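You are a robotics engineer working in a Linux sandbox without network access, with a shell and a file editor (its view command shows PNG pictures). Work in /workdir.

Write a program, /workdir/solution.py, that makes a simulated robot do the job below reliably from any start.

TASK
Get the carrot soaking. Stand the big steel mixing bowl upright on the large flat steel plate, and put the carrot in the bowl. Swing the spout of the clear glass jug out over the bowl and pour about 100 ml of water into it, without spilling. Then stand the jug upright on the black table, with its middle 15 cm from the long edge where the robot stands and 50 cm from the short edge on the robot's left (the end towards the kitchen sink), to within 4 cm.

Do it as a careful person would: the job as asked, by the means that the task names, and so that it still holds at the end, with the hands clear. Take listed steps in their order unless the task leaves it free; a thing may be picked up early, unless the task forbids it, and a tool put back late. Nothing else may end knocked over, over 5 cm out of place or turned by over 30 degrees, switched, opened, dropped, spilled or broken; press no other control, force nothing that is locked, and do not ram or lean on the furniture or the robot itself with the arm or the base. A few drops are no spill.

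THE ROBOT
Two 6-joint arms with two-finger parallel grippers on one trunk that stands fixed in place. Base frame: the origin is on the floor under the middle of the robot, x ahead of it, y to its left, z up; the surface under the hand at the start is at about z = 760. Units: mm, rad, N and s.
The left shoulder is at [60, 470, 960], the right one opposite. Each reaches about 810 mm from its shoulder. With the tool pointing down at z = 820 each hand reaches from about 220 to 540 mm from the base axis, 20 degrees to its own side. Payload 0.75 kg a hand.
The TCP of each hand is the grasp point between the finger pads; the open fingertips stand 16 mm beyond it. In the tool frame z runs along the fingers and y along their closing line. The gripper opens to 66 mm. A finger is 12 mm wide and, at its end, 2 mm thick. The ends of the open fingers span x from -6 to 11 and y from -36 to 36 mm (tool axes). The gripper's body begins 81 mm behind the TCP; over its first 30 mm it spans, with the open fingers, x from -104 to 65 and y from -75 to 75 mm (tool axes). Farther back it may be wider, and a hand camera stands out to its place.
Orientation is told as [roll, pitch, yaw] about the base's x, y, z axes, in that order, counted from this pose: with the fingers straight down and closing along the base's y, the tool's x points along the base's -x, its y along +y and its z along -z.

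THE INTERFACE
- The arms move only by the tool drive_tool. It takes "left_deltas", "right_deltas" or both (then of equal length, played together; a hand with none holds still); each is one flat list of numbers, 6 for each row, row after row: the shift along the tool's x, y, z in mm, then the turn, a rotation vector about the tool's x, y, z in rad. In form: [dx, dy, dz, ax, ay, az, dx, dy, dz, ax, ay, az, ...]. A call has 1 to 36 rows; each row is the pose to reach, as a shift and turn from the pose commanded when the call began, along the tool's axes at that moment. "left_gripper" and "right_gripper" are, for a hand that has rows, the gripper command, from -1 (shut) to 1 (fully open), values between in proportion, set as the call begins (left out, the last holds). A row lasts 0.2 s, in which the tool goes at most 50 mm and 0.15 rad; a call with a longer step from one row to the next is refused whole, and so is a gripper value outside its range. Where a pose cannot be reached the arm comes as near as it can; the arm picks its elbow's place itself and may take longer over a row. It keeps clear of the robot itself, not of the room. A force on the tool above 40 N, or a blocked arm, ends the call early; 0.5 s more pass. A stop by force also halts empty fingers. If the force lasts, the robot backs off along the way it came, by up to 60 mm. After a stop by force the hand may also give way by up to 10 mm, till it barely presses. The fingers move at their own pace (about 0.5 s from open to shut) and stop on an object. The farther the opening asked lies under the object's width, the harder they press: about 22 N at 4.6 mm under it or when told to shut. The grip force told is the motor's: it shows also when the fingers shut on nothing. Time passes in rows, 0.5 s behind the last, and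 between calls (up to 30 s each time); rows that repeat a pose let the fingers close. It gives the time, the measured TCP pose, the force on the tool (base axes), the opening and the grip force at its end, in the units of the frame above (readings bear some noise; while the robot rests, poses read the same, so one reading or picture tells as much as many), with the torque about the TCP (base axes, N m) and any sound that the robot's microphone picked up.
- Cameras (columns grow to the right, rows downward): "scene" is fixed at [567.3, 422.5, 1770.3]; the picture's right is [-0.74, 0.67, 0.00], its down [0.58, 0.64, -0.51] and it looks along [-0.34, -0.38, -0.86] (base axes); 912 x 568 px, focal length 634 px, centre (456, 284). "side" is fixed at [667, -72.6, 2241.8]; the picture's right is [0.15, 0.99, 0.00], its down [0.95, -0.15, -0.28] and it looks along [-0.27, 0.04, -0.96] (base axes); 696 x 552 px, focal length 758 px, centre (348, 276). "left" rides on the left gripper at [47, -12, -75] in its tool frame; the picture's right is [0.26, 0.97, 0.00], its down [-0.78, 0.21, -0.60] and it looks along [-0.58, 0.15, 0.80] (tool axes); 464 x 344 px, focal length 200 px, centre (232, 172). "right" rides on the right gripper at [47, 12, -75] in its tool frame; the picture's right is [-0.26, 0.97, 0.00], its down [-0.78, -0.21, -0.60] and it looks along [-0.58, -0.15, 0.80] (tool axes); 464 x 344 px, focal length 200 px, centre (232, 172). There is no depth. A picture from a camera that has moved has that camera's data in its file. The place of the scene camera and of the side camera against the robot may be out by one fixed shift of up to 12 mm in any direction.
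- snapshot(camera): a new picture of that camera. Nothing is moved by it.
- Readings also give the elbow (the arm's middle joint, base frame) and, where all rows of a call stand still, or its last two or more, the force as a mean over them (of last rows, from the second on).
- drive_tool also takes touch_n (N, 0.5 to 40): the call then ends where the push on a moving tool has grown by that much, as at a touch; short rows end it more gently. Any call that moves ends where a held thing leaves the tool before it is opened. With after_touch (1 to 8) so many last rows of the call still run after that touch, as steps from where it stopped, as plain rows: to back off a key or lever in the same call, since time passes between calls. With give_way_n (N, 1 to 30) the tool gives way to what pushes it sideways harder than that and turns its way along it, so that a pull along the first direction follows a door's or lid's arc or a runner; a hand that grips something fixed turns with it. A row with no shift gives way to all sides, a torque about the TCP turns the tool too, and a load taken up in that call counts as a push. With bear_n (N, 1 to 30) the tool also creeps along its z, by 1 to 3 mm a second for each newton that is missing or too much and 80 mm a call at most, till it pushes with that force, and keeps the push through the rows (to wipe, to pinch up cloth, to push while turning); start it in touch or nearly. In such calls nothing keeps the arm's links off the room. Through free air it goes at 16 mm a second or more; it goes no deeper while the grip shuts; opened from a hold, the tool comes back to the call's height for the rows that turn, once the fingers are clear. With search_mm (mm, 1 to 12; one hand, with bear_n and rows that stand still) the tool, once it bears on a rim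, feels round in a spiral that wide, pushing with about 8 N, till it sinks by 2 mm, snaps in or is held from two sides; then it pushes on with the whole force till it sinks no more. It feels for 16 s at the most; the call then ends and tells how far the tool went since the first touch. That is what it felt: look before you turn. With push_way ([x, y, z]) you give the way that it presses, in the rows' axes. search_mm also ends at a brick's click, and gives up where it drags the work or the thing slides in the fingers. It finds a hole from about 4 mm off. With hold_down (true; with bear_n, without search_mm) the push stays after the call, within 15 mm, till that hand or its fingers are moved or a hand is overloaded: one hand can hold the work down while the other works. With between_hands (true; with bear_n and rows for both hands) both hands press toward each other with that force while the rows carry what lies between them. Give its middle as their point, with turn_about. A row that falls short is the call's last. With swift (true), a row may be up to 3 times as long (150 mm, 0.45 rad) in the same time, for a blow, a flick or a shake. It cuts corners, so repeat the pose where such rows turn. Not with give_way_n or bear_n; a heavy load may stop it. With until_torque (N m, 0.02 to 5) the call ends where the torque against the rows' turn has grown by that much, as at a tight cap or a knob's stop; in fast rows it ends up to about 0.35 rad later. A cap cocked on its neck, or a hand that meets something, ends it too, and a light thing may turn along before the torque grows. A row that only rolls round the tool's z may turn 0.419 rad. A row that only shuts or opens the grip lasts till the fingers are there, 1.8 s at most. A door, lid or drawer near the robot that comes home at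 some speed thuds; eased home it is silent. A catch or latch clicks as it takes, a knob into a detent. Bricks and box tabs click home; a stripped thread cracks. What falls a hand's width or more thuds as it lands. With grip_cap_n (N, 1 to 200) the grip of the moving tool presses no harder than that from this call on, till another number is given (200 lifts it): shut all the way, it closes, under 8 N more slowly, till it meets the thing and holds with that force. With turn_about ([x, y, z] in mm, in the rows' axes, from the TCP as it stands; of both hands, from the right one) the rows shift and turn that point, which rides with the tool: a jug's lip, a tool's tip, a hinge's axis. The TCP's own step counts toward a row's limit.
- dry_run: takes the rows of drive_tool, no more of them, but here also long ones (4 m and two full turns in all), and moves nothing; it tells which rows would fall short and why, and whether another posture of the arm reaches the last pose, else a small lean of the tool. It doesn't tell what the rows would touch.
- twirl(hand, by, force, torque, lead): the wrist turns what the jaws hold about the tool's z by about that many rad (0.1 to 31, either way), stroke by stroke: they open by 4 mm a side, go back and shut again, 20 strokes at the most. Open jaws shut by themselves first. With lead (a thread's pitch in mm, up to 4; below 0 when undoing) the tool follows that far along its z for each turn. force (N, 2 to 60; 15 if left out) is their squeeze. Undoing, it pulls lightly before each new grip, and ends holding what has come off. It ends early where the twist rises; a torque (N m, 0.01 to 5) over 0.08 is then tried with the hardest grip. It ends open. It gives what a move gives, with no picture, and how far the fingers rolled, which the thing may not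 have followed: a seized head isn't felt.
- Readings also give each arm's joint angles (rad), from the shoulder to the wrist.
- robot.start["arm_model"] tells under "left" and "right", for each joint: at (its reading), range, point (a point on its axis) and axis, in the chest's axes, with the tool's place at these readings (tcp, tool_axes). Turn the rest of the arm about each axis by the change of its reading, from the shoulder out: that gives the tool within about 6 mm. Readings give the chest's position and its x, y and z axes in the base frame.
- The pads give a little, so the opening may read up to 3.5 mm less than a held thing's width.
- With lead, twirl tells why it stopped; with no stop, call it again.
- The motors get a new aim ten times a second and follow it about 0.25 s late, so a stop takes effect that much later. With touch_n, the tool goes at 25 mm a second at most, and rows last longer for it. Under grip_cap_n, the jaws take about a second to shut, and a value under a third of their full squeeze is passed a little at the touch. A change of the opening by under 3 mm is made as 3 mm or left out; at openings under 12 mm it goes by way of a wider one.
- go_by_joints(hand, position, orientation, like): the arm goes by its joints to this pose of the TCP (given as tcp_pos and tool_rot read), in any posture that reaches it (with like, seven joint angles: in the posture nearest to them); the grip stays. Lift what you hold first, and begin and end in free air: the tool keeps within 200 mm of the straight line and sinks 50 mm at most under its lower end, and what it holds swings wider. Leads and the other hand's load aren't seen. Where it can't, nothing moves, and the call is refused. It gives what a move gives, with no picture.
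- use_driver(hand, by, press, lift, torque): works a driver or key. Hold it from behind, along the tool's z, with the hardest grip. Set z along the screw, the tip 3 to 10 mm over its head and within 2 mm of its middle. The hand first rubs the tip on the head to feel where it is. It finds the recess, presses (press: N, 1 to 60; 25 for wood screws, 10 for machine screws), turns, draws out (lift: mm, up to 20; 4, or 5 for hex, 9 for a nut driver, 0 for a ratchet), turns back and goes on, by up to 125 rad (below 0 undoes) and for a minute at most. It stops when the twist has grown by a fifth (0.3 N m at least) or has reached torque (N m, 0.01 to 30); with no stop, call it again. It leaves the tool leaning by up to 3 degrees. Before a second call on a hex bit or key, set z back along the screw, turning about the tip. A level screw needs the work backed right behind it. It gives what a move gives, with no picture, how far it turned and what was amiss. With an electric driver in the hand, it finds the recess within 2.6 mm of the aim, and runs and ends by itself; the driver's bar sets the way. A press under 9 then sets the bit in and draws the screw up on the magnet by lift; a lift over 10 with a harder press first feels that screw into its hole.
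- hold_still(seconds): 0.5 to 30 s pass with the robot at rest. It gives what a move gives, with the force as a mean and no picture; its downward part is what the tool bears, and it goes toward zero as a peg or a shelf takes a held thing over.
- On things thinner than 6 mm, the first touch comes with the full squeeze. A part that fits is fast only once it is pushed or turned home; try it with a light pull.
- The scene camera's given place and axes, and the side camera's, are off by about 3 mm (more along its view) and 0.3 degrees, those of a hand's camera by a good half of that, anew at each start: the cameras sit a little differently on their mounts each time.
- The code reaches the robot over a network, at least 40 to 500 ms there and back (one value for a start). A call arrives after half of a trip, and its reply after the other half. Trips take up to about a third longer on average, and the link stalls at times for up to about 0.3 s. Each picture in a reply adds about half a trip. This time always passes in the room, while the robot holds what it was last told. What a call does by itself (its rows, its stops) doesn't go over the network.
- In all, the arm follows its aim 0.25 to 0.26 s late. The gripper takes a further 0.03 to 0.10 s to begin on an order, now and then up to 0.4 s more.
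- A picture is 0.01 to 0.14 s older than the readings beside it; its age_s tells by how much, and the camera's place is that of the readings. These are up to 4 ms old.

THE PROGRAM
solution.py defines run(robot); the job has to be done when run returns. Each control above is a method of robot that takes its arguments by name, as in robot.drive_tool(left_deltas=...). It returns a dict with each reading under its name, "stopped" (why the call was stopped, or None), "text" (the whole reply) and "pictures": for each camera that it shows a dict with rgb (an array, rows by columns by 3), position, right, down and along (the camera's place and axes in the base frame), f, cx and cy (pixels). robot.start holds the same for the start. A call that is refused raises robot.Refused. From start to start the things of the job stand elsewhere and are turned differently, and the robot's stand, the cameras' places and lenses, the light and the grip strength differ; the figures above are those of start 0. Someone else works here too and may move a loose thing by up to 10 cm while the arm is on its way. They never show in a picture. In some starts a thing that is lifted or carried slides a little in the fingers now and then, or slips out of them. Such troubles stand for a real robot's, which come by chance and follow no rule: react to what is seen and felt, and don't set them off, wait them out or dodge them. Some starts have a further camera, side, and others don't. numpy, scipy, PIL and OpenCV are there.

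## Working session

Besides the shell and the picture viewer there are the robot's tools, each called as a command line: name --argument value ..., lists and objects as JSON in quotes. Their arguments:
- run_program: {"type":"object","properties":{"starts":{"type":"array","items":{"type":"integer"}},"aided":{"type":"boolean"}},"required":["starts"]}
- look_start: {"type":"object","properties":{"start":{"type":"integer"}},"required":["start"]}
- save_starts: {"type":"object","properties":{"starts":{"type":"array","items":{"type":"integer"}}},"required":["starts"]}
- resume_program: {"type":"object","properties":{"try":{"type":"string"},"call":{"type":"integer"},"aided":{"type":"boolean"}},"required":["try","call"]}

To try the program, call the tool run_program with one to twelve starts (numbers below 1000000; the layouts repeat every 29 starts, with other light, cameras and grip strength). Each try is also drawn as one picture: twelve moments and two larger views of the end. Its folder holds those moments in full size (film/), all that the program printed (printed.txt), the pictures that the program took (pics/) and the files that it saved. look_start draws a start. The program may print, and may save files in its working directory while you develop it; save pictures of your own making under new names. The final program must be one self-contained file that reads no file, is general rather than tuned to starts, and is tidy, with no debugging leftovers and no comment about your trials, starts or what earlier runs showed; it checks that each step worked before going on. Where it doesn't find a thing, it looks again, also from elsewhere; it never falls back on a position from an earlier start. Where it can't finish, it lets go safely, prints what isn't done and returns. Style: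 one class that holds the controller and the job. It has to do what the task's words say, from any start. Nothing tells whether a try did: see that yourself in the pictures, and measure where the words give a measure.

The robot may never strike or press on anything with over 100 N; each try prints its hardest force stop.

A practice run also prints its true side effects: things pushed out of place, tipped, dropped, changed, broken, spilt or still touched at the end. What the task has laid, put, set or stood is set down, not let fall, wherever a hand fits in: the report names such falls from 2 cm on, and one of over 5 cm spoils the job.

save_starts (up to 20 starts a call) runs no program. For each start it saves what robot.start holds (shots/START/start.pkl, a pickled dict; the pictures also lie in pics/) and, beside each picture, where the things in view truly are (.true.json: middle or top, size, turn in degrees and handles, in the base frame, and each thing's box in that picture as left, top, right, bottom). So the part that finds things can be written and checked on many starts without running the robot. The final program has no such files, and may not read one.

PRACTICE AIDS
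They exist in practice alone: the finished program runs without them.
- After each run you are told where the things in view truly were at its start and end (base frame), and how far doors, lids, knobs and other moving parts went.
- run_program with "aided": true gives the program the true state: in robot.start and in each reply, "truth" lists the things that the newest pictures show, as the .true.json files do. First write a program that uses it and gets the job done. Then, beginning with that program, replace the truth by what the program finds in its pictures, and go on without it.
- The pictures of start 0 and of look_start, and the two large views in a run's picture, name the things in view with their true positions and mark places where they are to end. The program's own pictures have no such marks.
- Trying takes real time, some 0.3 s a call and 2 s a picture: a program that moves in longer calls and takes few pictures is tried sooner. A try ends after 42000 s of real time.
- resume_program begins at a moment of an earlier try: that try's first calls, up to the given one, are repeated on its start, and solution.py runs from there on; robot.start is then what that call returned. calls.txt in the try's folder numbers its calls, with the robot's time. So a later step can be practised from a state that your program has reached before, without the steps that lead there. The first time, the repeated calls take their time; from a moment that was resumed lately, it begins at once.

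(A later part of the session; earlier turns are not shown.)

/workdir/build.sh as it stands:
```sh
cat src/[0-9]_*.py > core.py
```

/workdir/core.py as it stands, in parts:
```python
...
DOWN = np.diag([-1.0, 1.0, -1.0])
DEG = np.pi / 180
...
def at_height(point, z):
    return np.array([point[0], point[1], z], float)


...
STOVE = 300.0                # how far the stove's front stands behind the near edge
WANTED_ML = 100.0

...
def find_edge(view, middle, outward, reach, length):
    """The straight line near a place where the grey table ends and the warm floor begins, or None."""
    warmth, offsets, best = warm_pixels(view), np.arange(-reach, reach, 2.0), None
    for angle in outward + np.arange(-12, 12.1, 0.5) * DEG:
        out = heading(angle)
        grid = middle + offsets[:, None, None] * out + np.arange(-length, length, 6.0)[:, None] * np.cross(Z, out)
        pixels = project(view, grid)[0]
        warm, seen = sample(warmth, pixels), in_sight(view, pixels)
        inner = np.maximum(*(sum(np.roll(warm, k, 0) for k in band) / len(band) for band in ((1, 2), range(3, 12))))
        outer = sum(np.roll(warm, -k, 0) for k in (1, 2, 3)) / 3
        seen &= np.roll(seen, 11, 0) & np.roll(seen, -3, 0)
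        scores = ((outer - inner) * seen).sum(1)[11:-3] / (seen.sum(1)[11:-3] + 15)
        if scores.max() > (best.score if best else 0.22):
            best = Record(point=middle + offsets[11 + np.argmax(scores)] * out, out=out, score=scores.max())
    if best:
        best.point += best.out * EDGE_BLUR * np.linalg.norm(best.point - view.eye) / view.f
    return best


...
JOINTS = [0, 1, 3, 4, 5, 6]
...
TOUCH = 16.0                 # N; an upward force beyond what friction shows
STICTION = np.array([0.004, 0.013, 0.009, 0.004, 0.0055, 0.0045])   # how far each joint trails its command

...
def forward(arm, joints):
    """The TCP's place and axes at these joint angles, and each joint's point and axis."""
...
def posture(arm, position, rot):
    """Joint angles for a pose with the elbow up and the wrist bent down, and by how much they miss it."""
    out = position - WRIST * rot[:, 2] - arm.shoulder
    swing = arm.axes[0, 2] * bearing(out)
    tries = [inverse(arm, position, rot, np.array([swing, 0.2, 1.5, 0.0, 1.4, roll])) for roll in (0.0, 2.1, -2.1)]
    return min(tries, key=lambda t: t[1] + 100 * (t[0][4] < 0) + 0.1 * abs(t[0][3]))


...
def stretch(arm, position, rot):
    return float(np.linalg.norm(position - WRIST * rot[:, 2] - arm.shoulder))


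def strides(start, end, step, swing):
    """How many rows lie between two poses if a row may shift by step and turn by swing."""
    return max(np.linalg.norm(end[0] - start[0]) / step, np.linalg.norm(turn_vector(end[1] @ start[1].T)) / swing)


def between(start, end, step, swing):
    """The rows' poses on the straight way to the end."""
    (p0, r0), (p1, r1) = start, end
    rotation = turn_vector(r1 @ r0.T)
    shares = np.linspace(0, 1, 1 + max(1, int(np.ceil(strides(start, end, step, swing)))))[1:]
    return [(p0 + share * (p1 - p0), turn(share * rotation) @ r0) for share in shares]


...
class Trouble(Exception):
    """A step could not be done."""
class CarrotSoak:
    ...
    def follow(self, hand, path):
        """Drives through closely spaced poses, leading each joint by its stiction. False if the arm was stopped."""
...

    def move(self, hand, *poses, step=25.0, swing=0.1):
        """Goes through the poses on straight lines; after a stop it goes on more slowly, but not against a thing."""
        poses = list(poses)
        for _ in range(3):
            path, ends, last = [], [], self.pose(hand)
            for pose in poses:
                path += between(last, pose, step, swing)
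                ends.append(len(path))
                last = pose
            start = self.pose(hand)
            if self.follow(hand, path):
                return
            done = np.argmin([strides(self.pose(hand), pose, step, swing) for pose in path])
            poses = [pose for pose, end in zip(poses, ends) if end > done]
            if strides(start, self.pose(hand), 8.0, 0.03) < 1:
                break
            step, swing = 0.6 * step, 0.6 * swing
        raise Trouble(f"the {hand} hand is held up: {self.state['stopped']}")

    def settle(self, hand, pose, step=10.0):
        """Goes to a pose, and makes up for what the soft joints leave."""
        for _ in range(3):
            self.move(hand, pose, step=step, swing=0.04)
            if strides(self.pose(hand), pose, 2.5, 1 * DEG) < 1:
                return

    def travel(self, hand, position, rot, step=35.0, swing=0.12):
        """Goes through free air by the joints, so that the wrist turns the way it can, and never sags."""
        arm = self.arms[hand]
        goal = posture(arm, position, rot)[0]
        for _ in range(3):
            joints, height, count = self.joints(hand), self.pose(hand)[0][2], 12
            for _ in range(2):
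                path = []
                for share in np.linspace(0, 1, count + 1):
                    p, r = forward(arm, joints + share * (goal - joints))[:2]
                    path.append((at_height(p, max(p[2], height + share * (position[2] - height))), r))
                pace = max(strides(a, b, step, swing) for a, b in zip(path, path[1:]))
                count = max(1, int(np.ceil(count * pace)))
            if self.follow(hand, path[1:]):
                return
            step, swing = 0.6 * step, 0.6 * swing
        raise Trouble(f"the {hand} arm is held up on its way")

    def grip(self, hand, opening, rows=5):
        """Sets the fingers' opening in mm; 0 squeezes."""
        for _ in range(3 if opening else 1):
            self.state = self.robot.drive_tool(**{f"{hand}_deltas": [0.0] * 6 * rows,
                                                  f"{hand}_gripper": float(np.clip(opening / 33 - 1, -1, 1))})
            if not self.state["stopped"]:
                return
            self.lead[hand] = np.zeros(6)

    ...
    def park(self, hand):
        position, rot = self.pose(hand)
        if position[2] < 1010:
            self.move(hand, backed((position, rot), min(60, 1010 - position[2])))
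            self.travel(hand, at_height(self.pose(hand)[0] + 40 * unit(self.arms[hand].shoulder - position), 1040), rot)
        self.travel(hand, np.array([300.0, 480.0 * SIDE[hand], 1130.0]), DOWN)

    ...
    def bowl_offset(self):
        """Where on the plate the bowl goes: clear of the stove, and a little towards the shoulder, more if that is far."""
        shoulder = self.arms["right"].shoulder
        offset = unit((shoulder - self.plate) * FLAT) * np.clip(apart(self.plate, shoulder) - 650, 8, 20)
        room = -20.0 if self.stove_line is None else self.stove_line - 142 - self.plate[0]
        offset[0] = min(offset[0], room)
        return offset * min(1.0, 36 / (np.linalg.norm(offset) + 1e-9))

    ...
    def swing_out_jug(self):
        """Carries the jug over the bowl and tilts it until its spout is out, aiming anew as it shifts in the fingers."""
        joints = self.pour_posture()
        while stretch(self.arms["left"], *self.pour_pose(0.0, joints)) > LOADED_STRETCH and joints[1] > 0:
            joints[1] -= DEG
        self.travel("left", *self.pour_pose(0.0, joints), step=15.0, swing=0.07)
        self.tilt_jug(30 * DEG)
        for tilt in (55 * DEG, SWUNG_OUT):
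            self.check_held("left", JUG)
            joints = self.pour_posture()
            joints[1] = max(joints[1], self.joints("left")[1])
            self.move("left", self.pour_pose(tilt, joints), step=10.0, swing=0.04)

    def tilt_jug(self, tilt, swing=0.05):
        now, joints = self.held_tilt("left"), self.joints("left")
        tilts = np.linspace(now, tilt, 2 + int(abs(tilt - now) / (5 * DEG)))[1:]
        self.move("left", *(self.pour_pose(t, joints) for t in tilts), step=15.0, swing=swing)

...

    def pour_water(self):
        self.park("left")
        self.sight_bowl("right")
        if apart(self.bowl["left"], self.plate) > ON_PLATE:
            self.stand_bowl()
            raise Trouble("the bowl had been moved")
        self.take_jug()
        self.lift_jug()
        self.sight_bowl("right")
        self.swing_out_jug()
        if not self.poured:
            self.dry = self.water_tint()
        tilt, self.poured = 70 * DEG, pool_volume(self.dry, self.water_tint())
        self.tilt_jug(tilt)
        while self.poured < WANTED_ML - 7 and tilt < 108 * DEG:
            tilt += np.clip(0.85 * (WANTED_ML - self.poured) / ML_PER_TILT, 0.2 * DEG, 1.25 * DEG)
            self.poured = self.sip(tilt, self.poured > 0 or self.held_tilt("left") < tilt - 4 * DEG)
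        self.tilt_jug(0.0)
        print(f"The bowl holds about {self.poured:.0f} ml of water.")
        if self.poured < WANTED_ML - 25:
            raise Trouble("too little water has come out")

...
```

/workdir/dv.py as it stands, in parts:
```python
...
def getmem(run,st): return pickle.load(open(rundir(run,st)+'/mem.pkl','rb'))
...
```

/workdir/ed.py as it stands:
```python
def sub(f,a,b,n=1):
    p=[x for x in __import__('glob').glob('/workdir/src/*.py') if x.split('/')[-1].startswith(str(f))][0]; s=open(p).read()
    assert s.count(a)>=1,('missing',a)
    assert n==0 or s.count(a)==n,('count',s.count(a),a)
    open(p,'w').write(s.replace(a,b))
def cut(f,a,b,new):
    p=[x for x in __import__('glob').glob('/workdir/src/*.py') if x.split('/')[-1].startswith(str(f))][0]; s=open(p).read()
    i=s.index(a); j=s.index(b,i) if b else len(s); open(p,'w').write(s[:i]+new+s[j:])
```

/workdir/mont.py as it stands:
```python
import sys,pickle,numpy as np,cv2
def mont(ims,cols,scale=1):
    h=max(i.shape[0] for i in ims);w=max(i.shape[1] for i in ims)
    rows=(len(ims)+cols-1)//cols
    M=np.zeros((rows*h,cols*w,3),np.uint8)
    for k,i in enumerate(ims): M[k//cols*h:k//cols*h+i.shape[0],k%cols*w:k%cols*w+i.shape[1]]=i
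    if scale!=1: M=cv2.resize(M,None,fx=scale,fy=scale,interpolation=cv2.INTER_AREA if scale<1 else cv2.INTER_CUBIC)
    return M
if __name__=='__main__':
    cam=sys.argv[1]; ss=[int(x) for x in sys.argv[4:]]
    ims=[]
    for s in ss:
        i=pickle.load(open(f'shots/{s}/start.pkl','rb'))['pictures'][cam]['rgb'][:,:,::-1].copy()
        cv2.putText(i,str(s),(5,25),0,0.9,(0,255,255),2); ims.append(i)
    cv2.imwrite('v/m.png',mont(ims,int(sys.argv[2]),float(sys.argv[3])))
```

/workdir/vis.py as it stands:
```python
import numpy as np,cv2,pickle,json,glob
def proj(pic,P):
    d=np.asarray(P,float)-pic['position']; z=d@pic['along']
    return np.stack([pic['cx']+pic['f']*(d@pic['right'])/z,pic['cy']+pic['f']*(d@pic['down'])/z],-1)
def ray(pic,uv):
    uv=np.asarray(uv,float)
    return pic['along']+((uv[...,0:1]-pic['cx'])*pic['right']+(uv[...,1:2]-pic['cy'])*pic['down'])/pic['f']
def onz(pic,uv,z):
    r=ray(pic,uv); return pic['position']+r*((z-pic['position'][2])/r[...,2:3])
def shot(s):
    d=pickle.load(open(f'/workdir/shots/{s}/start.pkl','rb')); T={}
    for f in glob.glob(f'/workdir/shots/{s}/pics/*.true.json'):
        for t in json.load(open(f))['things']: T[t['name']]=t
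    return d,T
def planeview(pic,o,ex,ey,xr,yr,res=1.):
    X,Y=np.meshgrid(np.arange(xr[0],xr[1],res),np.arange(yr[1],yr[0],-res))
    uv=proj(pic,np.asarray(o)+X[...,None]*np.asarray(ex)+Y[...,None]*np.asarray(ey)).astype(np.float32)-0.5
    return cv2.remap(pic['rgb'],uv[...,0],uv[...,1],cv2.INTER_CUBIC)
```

View /workdir/v/edge2.png

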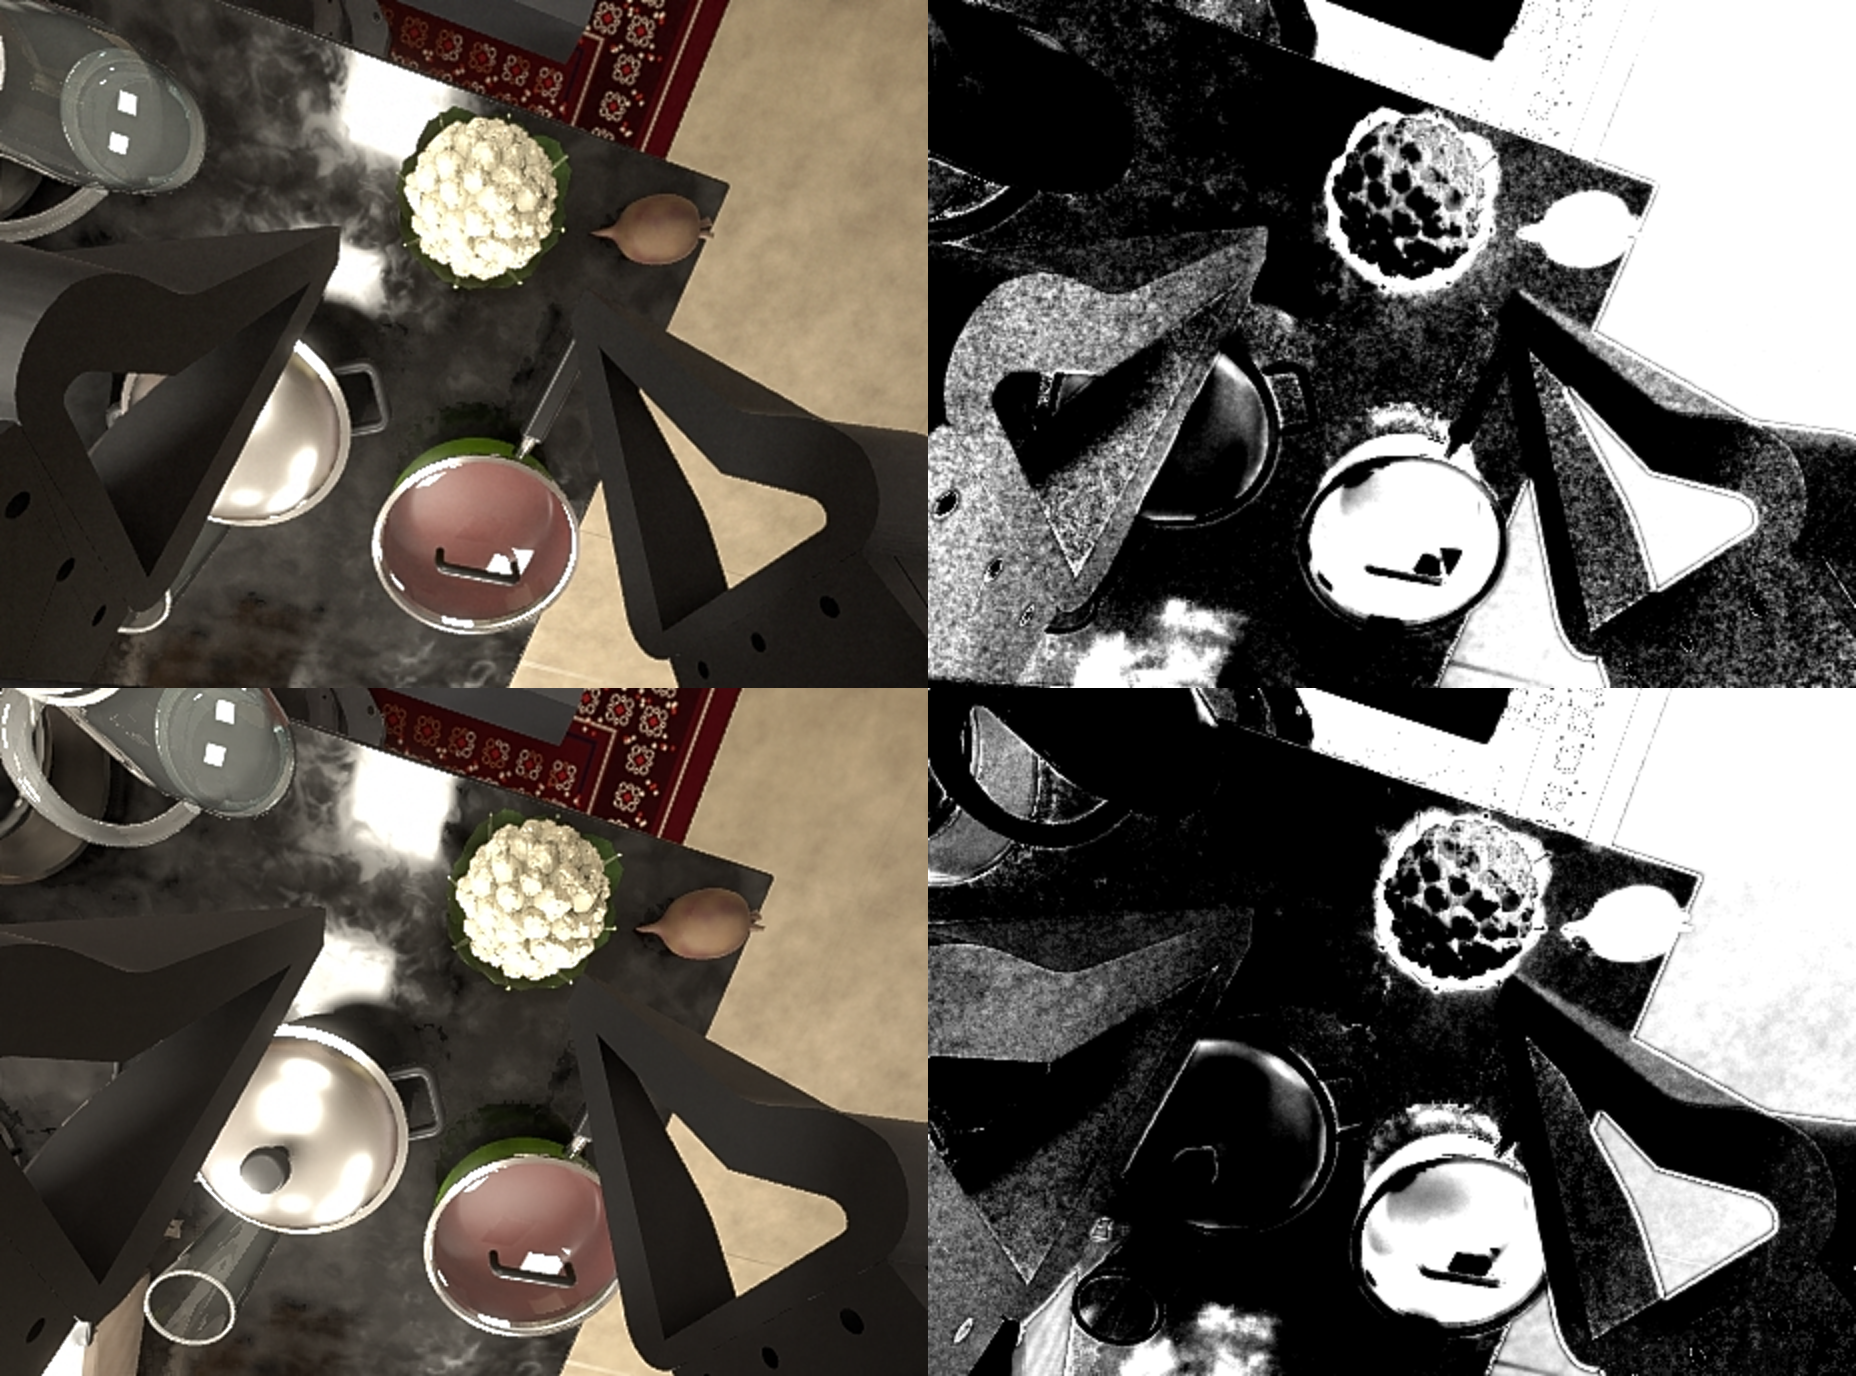

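```bash
cd /workdir && cat > e13.py <<'EOF'
from dv import *
M=getmem(36,147)
for n,name,k,r in M['calls']:
    if 128<=n<=138:
        m=M['mem'][n-1]
        q=np.array(r['left_joint angles'])[JOINTS]
        p=np.array(r['left_tcp_pos']); R=Rotation.from_euler('xyz',r['left_tool_rot']).as_matrix()@DOWN
        print(n,name,[ (a,len(b)//6) for a,b in k.items() if 'deltas' in a],'t%.0f'%r['time_s'],np.round(q/DEG,1),'st %.0f'%stretch(m['read_arms']['left'],p,R),r['left_force'],(r['stopped'] or '')[:20])
EOF
python3 e13.py; grep -n "" runs/035_start147/calls.txt | sed -n '1,3p;165,215p' | cut -c1-170
```

```text
128 drive_tool [('left_deltas', 6)] t236 [ 41.7  29.2  82.4 101.5  50.7 -20.4] st 493 [-13.3, 14.9, -10.1] 
129 hold_still [] t240 [ 41.7  29.3  82.  101.4  50.6 -20.4] st 494 [-10.0, 10.0, -9.5] 
1:1 2.9 s drive_tool
2:2 3.1 s snapshot
3:3 5.5 s drive_tool
165:165 315.6 s drive_tool
166:166 318.3 s hold_still
167:167 318.5 s snapshot
168:168 319.9 s drive_tool
169:169 322.5 s hold_still
170:170 322.7 s snapshot
171:171 324.1 s drive_tool
172:172 326.8 s hold_still
173:173 326.9 s snapshot
174:174 328.1 s drive_tool
175:175 330.8 s hold_still
176:176 330.9 s snapshot
177:177 332.3 s drive_tool
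178:178 335.0 s hold_still
179:179 335.2 s snapshot
180:180 336.5 s drive_tool
181:181 339.2 s hold_still
182:182 339.4 s snapshot
183:183 340.5 s drive_tool
184:184 343.2 s hold_still
185:185 343.4 s snapshot
186:186 344.6 s drive_tool
187:187 347.2 s hold_still
188:188 347.4 s snapshot
189:189 349.4 s drive_tool
190:190 353.5 s hold_still
191:191 353.7 s snapshot
192:192 355.3 s drive_tool
193:193 357.0 s drive_tool
194:194 359.7 s hold_still
195:195 361.6 s drive_tool
196:196 365.7 s hold_still
197:197 365.9 s snapshot
198:198 367.5 s drive_tool
199:199 369.0 s drive_tool
200:200 371.6 s hold_still
201:201 373.5 s drive_tool
202:202 377.7 s hold_still
203:203 377.9 s snapshot
204:204 379.6 s drive_tool
205:205 381.3 s drive_tool
206:206 384.0 s hold_still
207:207 385.9 s drive_tool
208:208 390.1 s hold_still
209:209 390.2 s snapshot
210:210 391.6 s drive_tool
211:211 393.5 s drive_tool
212:212 396.1 s hold_still
213:213 398.0 s drive_tool
214:214 402.2 s hold_still
215:215 402.4 s snapshotTraceback (most recent call last):
  File "/workdir/e13.py", line 6, in <module>
    q=np.array(r['left_joint angles'])[JOINTS]
               ~^^^^^^^^^^^^^^^^^^^^^
KeyError: 'left_joint angles'
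```

```bash
cd /workdir && sed -i "s/if 128<=n<=138:/if 128<=n<=138 and name!='snapshot':/" e13.py && python3 e13.py; sed -n '215,240p' runs/035_start147/calls.txt | cut -c1-170 | tr '\n' ';'
```

```text
128 drive_tool [('left_deltas', 6)] t236 [ 41.7  29.2  82.4 101.5  50.7 -20.4] st 493 [-13.3, 14.9, -10.1] 
129 hold_still [] t240 [ 41.7  29.3  82.  101.4  50.6 -20.4] st 494 [-10.0, 10.0, -9.5] 
131 drive_tool [('left_deltas', 32)] t248 [ 40.3  27.9  30.9  10.4 117.6  42.7] st 597 [16.0, -13.1, 7.7] 
132 drive_tool [('right_deltas', 30)] t255 [ 40.3  27.9  31.4  10.4 117.4  42.7] st 597 [11.4, -9.5, 0.4] 
133 drive_tool [('left_deltas', 18)] t256 [ 39.5  27.4  34.4   9.7 115.9  44.9] st 594 [0.4, 0.9, -4.2] stopped in row 3 (le
134 drive_tool [('left_deltas', 28)] t258 [ 38.3  26.9  39.8   9.  113.5  47.9] st 587 [-20.8, 17.0, -24.9] stopped in row 4 (le
135 drive_tool [('left_deltas', 34)] t265 [ 28.3   9.1  63.6   5.8 104.1  84.8] st 544 [22.4, -13.0, 6.1] 
136 drive_tool [('left_deltas', 8)] t267 [ 25.8   2.5  69.6   4.9 101.8  92.9] st 529 [19.6, -11.0, 5.0] 
138 drive_tool [('left_deltas', 14)] t272 [ 27.1   6.2  95.1   2.4  80.  100.8] st 451 [2.2, 0.1, -1.0] 
215 402.4 s snapshot;216 408.3 s drive_tool;217 409.7 s drive_tool;218 411.2 s drive_tool;219 412.4 s drive_tool;220 416.1 s drive_tool;221 417.4 s drive_tool;222 418.8 s drive_tool;223 421.0 s drive_tool;224 426.7 s drive_tool;225 430.0 s drive_tool;226 430.9 s drive_tool;227 432.4 s drive_tool;228 433.6 s drive_tool;229 435.5 s drive_tool;230 437.6 s drive_tool;231 441.5 s drive_tool;232 443.0 s drive_tool;233 449.7 s drive_tool;234 451.0 s drive_tool;235 451.8 s drive_tool;236 458.7 s drive_tool;237 458.8 s snapshot;238 461.9 s drive_tool;239 462.1 s snapshot;240 470.6 s drive_tool;
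```

```bash
cd /workdir && cp -r src src_bak6 && cat > /tmp/p.py <<'EOF'
import sys; sys.path.insert(0,'/workdir')
from ed import *
sub(3,"if scores.max() > (best.score if best else 0.22):","if scores.max() > (best.score if best else 0.15):")
sub(4,"STICTION = np.array(","PACES = (1.0, 0.6, 0.36, 0.36, 0.36, 0.36)   # a move's share of its speed, at first and after each stop\nSTICTION = np.array(")
cut(5,"    def move(self, hand","    def settle(",'''    def move(self, hand, *poses, step=25.0, swing=0.1):
        """Goes through the poses on straight lines; after a stop it goes on more slowly, but not against a thing."""
        poses = list(poses)
        for pace in PACES:
            path, ends, start = [], [], self.pose(hand)
            for last, pose in zip([start] + poses, poses):
                path += between(last, pose, pace * step, pace * swing)
                ends.append(len(path))
            if self.follow(hand, path):
                return
            done = np.argmin([strides(self.pose(hand), pose, step, swing) for pose in path])
            poses = [pose for pose, end in zip(poses, ends) if end > done]
            if strides(start, self.pose(hand), 8.0, 0.03) < 1:
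                break
        raise Trouble(f"the {hand} hand is held up: {self.state['stopped']}")

''')
cut(5,"    def travel(self, hand","    def grip(",'''    def travel(self, hand, position, rot, step=35.0, swing=0.12):
        """Goes through free air by the joints, so that the wrist turns the way it can, and never sags."""
        arm = self.arms[hand]
        goal = posture(arm, position, rot)[0]
        for pace in PACES:
            joints, start, count = self.joints(hand), self.pose(hand), 12
            for _ in range(2):
                path = []
                for share in np.linspace(0, 1, count + 1):
                    p, r = forward(arm, joints + share * (goal - joints))[:2]
                    path.append((at_height(p, max(p[2], start[0][2] + share * (position - start[0])[2])), r))
                longest = max(strides(a, b, pace * step, pace * swing) for a, b in zip(path, path[1:]))
                count = max(1, int(np.ceil(count * longest)))
            if self.follow(hand, path[1:]):
                return
            if pace == PACES[-1] and strides(start, self.pose(hand), 8.0, 0.03) < 1:
                break
        raise Trouble(f"the {hand} arm is held up on its way")

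''')
sub(6,'"""Where on the plate the bowl goes: clear of the stove, and a little towards the shoulder, more if that is far."""','"""Where on the plate the bowl goes: clear of the stove, and the more towards the shoulder the farther it is."""')
sub(6,'"""Carries the jug over the bowl and tilts it until its spout is out, aiming anew as it shifts in the fingers."""','"""Carries the jug over the bowl and tilts its spout out, aiming anew as it shifts in the fingers."""')
sub(2,"WANTED_ML = 100.0","WANTED_ML, ENOUGH_ML = 100.0, 93.0")
sub(6,'''    def pour_water(self):
        self.park("left")''','''    def pour_water(self):
        if self.poured >= ENOUGH_ML:
            return
        self.park("left")''')
sub(6,"while self.poured < WANTED_ML - 7 and","while self.poured < ENOUGH_ML and")
sub(6,'''        self.tilt_jug(0.0)
        print(f"The bowl holds about {self.poured:.0f} ml of water.")
''','''        print(f"The bowl holds about {self.poured:.0f} ml of water.")
        self.tilt_jug(0.0)
''')
EOF
python3 /tmp/p.py && sh build.sh && awk 'length>120{print FILENAME": "FNR": "length}' core.py; python3 -m pyflakes core.py 2>/dev/null; python3 -c "import core"; cp core.py solution.py; diff src_bak6 src | head -120
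```

```text
diff src_bak6/2_things.py src/2_things.py
7c7
< WANTED_ML = 100.0
---
> WANTED_ML, ENOUGH_ML = 100.0, 93.0
diff src_bak6/3_vision.py src/3_vision.py
241c241
<         if scores.max() > (best.score if best else 0.22):
---
>         if scores.max() > (best.score if best else 0.15):
diff src_bak6/4_arm.py src/4_arm.py
11a12
> PACES = (1.0, 0.6, 0.36, 0.36, 0.36, 0.36)   # a move's share of its speed, at first and after each stop
diff src_bak6/5_ctl.py src/5_ctl.py
64,67c64,67
<         for _ in range(3):
<             path, ends, last = [], [], self.pose(hand)
<             for pose in poses:
<                 path += between(last, pose, step, swing)
---
>         for pace in PACES:
>             path, ends, start = [], [], self.pose(hand)
>             for last, pose in zip([start] + poses, poses):
>                 path += between(last, pose, pace * step, pace * swing)
69,70d68
<                 last = pose
<             start = self.pose(hand)
77d74
<             step, swing = 0.6 * step, 0.6 * swing
91,92c88,89
<         for _ in range(3):
<             joints, height, count = self.joints(hand), self.pose(hand)[0][2], 12
---
>         for pace in PACES:
>             joints, start, count = self.joints(hand), self.pose(hand), 12
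97,99c94,96
<                     path.append((at_height(p, max(p[2], height + share * (position[2] - height))), r))
<                 pace = max(strides(a, b, step, swing) for a, b in zip(path, path[1:]))
<                 count = max(1, int(np.ceil(count * pace)))
---
>                     path.append((at_height(p, max(p[2], start[0][2] + share * (position - start[0])[2])), r))
>                 longest = max(strides(a, b, pace * step, pace * swing) for a, b in zip(path, path[1:]))
>                 count = max(1, int(np.ceil(count * longest)))
102c99,100
<             step, swing = 0.6 * step, 0.6 * swing
---
>             if pace == PACES[-1] and strides(start, self.pose(hand), 8.0, 0.03) < 1:
>                 break
diff src_bak6/6_job.py src/6_job.py
70c70
<         """Where on the plate the bowl goes: clear of the stove, and a little towards the shoulder, more if that is far."""
---
>         """Where on the plate the bowl goes: clear of the stove, and the more towards the shoulder the farther it is."""
298c298
<         """Carries the jug over the bowl and tilts it until its spout is out, aiming anew as it shifts in the fingers."""
---
>         """Carries the jug over the bowl and tilts its spout out, aiming anew as it shifts in the fingers."""
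336a337,338
>         if self.poured >= ENOUGH_ML:
>             return
350c352
<         while self.poured < WANTED_ML - 7 and tilt < 108 * DEG:
---
>         while self.poured < ENOUGH_ML and tilt < 108 * DEG:
353d354
<         self.tilt_jug(0.0)
354a356
>         self.tilt_jug(0.0)
```

run_program --starts '[153,156,160,161,162,166]'

```text
start 153: the program ran to its end; ended at 227 s after 124 calls; force stops 0; side effects: none; picture: runs/038_start153/film.png
truly, at the start (base frame, mm): steel mixing bowl middle [360.0, -200.0, 822.0], turned 90.0 degrees; large steel plate middle [370.0, 70.0, 772.0], turned 90.0 degrees; carrot middle [323.0, -427.0, 776.0], turned 83.0 degrees; glass jug middle [386.0, 285.0, 873.0], turned -180.0 degrees; black glass table top [350.0, -100.0, 760.0], turned 90.0 degrees; big burner knob middle [510.0, -197.0, 843.0], turned to 0.0 degrees (shut 0.0, open 160.0); small burner knob middle [510.0, 163.0, 843.0], turned to 0.0 degrees (shut 0.0, open 160.0); banana leaf middle [659.0, -197.0, 950.0], its own corners [[721.0, -299.0, 954.0], [702.0, -86.0, 955.0], [598.0, -95.0, 959.0], [616.0, -308.0, 958.0]], 100% lying open; white plate middle [685.0, -197.0, 944.0], turned 90.0 degrees
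truly, at the end (base frame, mm): steel mixing bowl middle [367.0, 68.0, 826.0], turned 89.0 degrees; large steel plate middle [369.0, 70.0, 772.0], turned 90.0 degrees; carrot middle [380.0, 82.0, 809.0], turned -118.0 degrees; glass jug middle [382.0, 364.0, 873.0], turned -180.0 degrees; black glass table top [350.0, -100.0, 760.0], turned 90.0 degrees; cauliflower middle [330.0, 615.0, 826.0], turned 90.0 degrees; idli pot lid middle [578.0, 470.0, 909.0], turned 90.0 degrees; idli pot middle [578.0, 470.0, 821.0], turned 118.0 degrees; beetroot middle [300.0, 780.0, 793.0], turned 110.0 degrees; batter tub middle [555.0, -475.0, 813.0], turned 90.0 degrees; glass pan lid middle [670.0, 722.0, 854.0], turned 95.0 degrees; green pan middle [589.0, 731.0, 797.0], turned 174.0 degrees
truly, parts that move: big burner knob turns from 0 (shut) to 160 (open) degrees: 0 at the start, 0 to 0 on the way, 0 at the end; small burner knob turns from 0 (shut) to 160 (open) degrees: 0 at the start, 0 to 0 on the way, 0 at the end
The bowl holds about 99 ml of water.
The jug stands 4 mm from its place.
Done.

start 156: the program ran to its end; ended at 271 s after 145 calls; force stops 0; side effects: none; picture: runs/038_start156/film.png
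truly, at the start (base frame, mm): steel mixing bowl middle [360.0, -200.0, 822.0], turned 90.0 degrees; large steel plate middle [354.0, 76.0, 772.0], turned 92.0 degrees; carrot middle [295.0, -403.0, 776.0], turned 17.0 degrees; glass jug middle [386.0, 285.0, 873.0], turned -180.0 degrees; black glass table top [350.0, -100.0, 760.0], turned 90.0 degrees; small burner knob middle [510.0, 163.0, 843.0], turned to 0.0 degrees (shut 0.0, open 160.0); big burner knob middle [510.0, -197.0, 843.0], turned to 0.0 degrees (shut 0.0, open 160.0); banana leaf middle [659.0, -197.0, 950.0], its own corners [[721.0, -299.0, 954.0], [702.0, -86.0, 955.0], [598.0, -95.0, 959.0], [616.0, -308.0, 958.0]], 100% lying open
truly, at the end (base frame, mm): steel mixing bowl middle [349.0, 76.0, 826.0], turned 90.0 degrees; large steel plate middle [354.0, 78.0, 772.0], turned 92.0 degrees; carrot middle [358.0, 101.0, 816.0], turned -117.0 degrees; glass jug middle [381.0, 369.0, 873.0], turned -160.0 degrees; black glass table top [350.0, -100.0, 760.0], turned 90.0 degrees; idli pot lid middle [578.0, 470.0, 909.0], turned 90.0 degrees; cauliflower middle [330.0, 615.0, 826.0], turned 90.0 degrees; idli pot middle [578.0, 470.0, 821.0], turned 118.0 degrees; batter tub middle [555.0, -475.0, 813.0], turned 90.0 degrees; beetroot middle [300.0, 780.0, 793.0], turned 110.0 degrees; glass pan lid middle [670.0, 722.0, 854.0], turned 95.0 degrees; green pan middle [589.0, 731.0, 797.0], turned 174.0 degrees
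truly, parts that move: small burner knob turns from 0 (shut) to 160 (open) degrees: 0 at the start, 0 to 0 on the way, 0 at the end; big burner knob turns from 0 (shut) to 160 (open) degrees: 0 at the start, 0 to 0 on the way, 0 at the end
The bowl holds about 109 ml of water.
The jug stands 3 mm from its place.
Done.

start 160: the program ran to its end; ended at 258 s after 139 calls; force stops 0; side effects: none; picture: runs/038_start160/film.png
truly, at the start (base frame, mm): steel mixing bowl middle [360.0, -200.0, 822.0], turned 90.0 degrees; large steel plate middle [370.0, 70.0, 772.0], turned 90.0 degrees; carrot middle [328.0, -442.0, 776.0], turned 45.0 degrees; glass jug middle [386.0, 285.0, 873.0], turned -180.0 degrees; black glass table top [350.0, -100.0, 760.0], turned 90.0 degrees; big burner knob middle [510.0, -197.0, 843.0], turned to 0.0 degrees (shut 0.0, open 160.0); small burner knob middle [510.0, 163.0, 843.0], turned to 0.0 degrees (shut 0.0, open 160.0); banana leaf middle [659.0, -197.0, 950.0], its own corners [[721.0, -299.0, 954.0], [702.0, -86.0, 955.0], [598.0, -95.0, 959.0], [616.0, -308.0, 958.0]], 100% lying open; white plate middle [685.0, -197.0, 944.0], turned 90.0 degrees; steel spoon middle [734.0, -272.0, 953.0], turned 92.0 degrees
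truly, at the end (base frame, mm): steel mixing bowl middle [366.0, 68.0, 826.0], turned 90.0 degrees; large steel plate middle [370.0, 70.0, 772.0], turned 90.0 degrees; carrot middle [371.0, 86.0, 809.0], turned -118.0 degrees; glass jug middle [387.0, 371.0, 873.0], turned -166.0 degrees; black glass table top [350.0, -100.0, 760.0], turned 90.0 degrees; idli pot lid middle [578.0, 470.0, 909.0], turned 90.0 degrees; cauliflower middle [330.0, 615.0, 826.0], turned 90.0 degrees; idli pot middle [578.0, 470.0, 821.0], turned 118.0 degrees; batter tub middle [555.0, -475.0, 813.0], turned 90.0 degrees; beetroot middle [300.0, 780.0, 793.0], turned 110.0 degrees; glass pan lid middle [670.0, 722.0, 854.0], turned 95.0 degrees; green pan middle [589.0, 731.0, 797.0], turned 174.0 degrees
truly, parts that move: big burner knob turns from 0 (shut) to 160 (open) degrees: 0 at the start, 0 to 0 on the way, 0 at the end; small burner knob turns from 0 (shut) to 160 (open) degrees: 0 at the start, 0 to 0 on the way, 0 at the end
The bowl holds about 100 ml of water.
The jug stands 5 mm from its place.
Done.

start 161: the program ran to its end; ended at 283 s after 150 calls; force stops 0; side effects: none; picture: runs/038_start161/film.png
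truly, at the start (base frame, mm): steel mixing bowl middle [360.0, -150.0, 822.0], turned 90.0 degrees; large steel plate middle [370.0, 120.0, 772.0], turned 90.0 degrees; carrot middle [352.0, -364.0, 776.0], turned 44.0 degrees; glass jug middle [386.0, 335.0, 873.0], turned -180.0 degrees; black glass table top [350.0, -50.0, 760.0], turned 90.0 degrees; big burner knob middle [510.0, -147.0, 843.0], turned to 0.0 degrees (shut 0.0, open 160.0); small burner knob middle [510.0, 213.0, 843.0], turned to 0.0 degrees (shut 0.0, open 160.0); banana leaf middle [659.0, -147.0, 950.0], its own corners [[721.0, -249.0, 954.0], [702.0, -36.0, 955.0], [598.0, -45.0, 959.0], [616.0, -258.0, 958.0]], 100% lying open; white plate middle [685.0, -147.0, 944.0], turned 90.0 degrees
truly, at the end (base frame, mm): steel mixing bowl middle [365.0, 116.0, 826.0], turned 84.0 degrees; large steel plate middle [370.0, 121.0, 772.0], turned 90.0 degrees; carrot middle [374.0, 136.0, 810.0], turned -114.0 degrees; glass jug middle [385.0, 416.0, 873.0], turned -173.0 degrees; black glass table top [350.0, -50.0, 760.0], turned 90.0 degrees; idli pot lid middle [578.0, 520.0, 909.0], turned 90.0 degrees; cauliflower middle [330.0, 665.0, 826.0], turned 90.0 degrees; idli pot middle [578.0, 520.0, 821.0], turned 118.0 degrees; beetroot middle [300.0, 830.0, 793.0], turned 110.0 degrees; batter tub middle [555.0, -425.0, 813.0], turned 90.0 degrees; glass pan lid middle [670.0, 772.0, 854.0], turned 95.0 degrees; green pan middle [589.0, 781.0, 797.0], turned 174.0 degrees; idli dish middle [545.0, -575.0, 778.0], turned 90.0 degrees
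truly, parts that move: big burner knob turns from 0 (shut) to 160 (open) degrees: 0 at the start, 0 to 0 on the way, 0 at the end; small burner knob turns from 0 (shut) to 160 (open) degrees: 0 at the start, 0 to 0 on the way, 0 at the end; mixer knob turns from 0 (shut) to 60 (open) degrees: 0 at the start, 0 to 0 on the way, 0 at the end; mixer drive coupling turns from 0 (shut) to 360 (open) degrees: 0 at the start, 0 to 0 on the way, 0 at the end
The bowl holds about 110 ml of water.
The jug stands 6 mm from its place.
Done.

start 162: the program ran to its end; ended at 351 s after 165 calls; force stops 0; side effects: none; picture: runs/038_start162/film.png
truly, at the start (base frame, mm): steel mixing bowl middle [360.0, -150.0, 822.0], turned 90.0 degrees; large steel plate middle [370.0, 120.0, 772.0], turned 90.0 degrees; carrot middle [371.0, -408.0, 776.0], turned -77.0 degrees; glass jug middle [346.0, 357.0, 873.0], turned -81.0 degrees; black glass table top [350.0, -50.0, 760.0], turned 90.0 degrees; big burner knob middle [510.0, -147.0, 843.0], turned to 0.0 degrees (shut 0.0, open 160.0); small burner knob middle [510.0, 213.0, 843.0], turned to 0.0 degrees (shut 0.0, open 160.0); banana leaf middle [659.0, -147.0, 950.0], its own corners [[721.0, -249.0, 954.0], [702.0, -36.0, 955.0], [598.0, -45.0, 959.0], [616.0, -258.0, 958.0]], 100% lying open; white plate middle [685.0, -147.0, 944.0], turned 90.0 degrees; steel spoon middle [734.0, -222.0, 953.0], turned 92.0 degrees
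truly, at the end (base frame, mm): steel mixing bowl middle [361.0, 106.0, 826.0], turned 87.0 degrees; large steel plate middle [370.0, 120.0, 772.0], turned 90.0 degrees; carrot middle [368.0, 126.0, 810.0], turned -115.0 degrees; glass jug middle [365.0, 419.0, 873.0], turned -3.0 degrees; black glass table top [350.0, -50.0, 760.0], turned 90.0 degrees; idli pot lid middle [578.0, 520.0, 909.0], turned 90.0 degrees; cauliflower middle [330.0, 665.0, 826.0], turned 90.0 degrees; idli pot middle [578.0, 520.0, 821.0], turned 118.0 degrees; beetroot middle [300.0, 830.0, 793.0], turned 110.0 degrees; glass pan lid middle [670.0, 772.0, 854.0], turned 95.0 degrees; green pan middle [589.0, 781.0, 797.0], turned 174.0 degrees; batter tub middle [555.0, -425.0, 813.0], turned 90.0 degrees; idli dish middle [545.0, -575.0, 778.0], turned 90.0 degrees; canister lid middle [560.0, -700.0, 832.0], turned 90.0 degrees
truly, parts that move: big burner knob turns from 0 (shut) to 160 (open) degrees: 0 at the start, 0 to 0 on the way, 0 at the end; small burner knob turns from 0 (shut) to 160 (open) degrees: 0 at the start, 0 to 0 on the way, 0 at the end
Trying to stand the bowl on the plate: the bowl is no longer where it was.
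The bowl holds about 97 ml of water.
The jug stands 7 mm from its place.
Done.

start 166: the program ran to its end; ended at 240 s after 133 calls; force stops 0; side effects: none; picture: runs/038_start166/film.png
truly, at the start (base frame, mm): steel mixing bowl middle [347.0, -229.0, 822.0], turned -78.0 degrees; large steel plate middle [370.0, 70.0, 772.0], turned 90.0 degrees; carrot middle [379.0, -455.0, 776.0], turned 14.0 degrees; glass jug middle [386.0, 285.0, 873.0], turned -180.0 degrees; black glass table top [350.0, -100.0, 760.0], turned 90.0 degrees; big burner knob middle [510.0, -197.0, 843.0], turned to 0.0 degrees (shut 0.0, open 160.0); small burner knob middle [510.0, 163.0, 843.0], turned to 0.0 degrees (shut 0.0, open 160.0); banana leaf middle [659.0, -197.0, 950.0], its own corners [[721.0, -299.0, 954.0], [702.0, -86.0, 955.0], [598.0, -95.0, 959.0], [616.0, -308.0, 958.0]], 100% lying open; white plate middle [685.0, -197.0, 944.0], turned 90.0 degrees
truly, at the end (base frame, mm): steel mixing bowl middle [368.0, 65.0, 826.0], turned -73.0 degrees; large steel plate middle [370.0, 70.0, 772.0], turned 90.0 degrees; carrot middle [374.0, 83.0, 807.0], turned -112.0 degrees; glass jug middle [389.0, 355.0, 873.0], turned -180.0 degrees; black glass table top [350.0, -100.0, 760.0], turned 90.0 degrees; idli pot lid middle [578.0, 470.0, 909.0], turned 90.0 degrees; cauliflower middle [330.0, 615.0, 826.0], turned 90.0 degrees; idli pot middle [578.0, 470.0, 821.0], turned 118.0 degrees; batter tub middle [555.0, -475.0, 813.0], turned 90.0 degrees; beetroot middle [300.0, 780.0, 793.0], turned 110.0 degrees; glass pan lid middle [670.0, 722.0, 854.0], turned 95.0 degrees; green pan middle [589.0, 731.0, 797.0], turned 174.0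 degrees
truly, parts that move: big burner knob turns from 0 (shut) to 160 (open) degrees: 0 at the start, 0 to 0 on the way, 0 at the end; small burner knob turns from 0 (shut) to 160 (open) degrees: 0 at the start, 0 to 0 on the way, 0 at the end
The bowl holds about 93 ml of water.
The jug stands 9 mm from its place.
Done.
```

```bash
cd /workdir && cmp core.py solution.py && echo same && ls runs | tail -8 && ls runs/038_start166
```

```text
same
036_start147
037_start147
038_start153
038_start156
038_start160
038_start161
038_start162
038_start166
calls.txt
film
film.png
pics
printed.txt
solution.py
```

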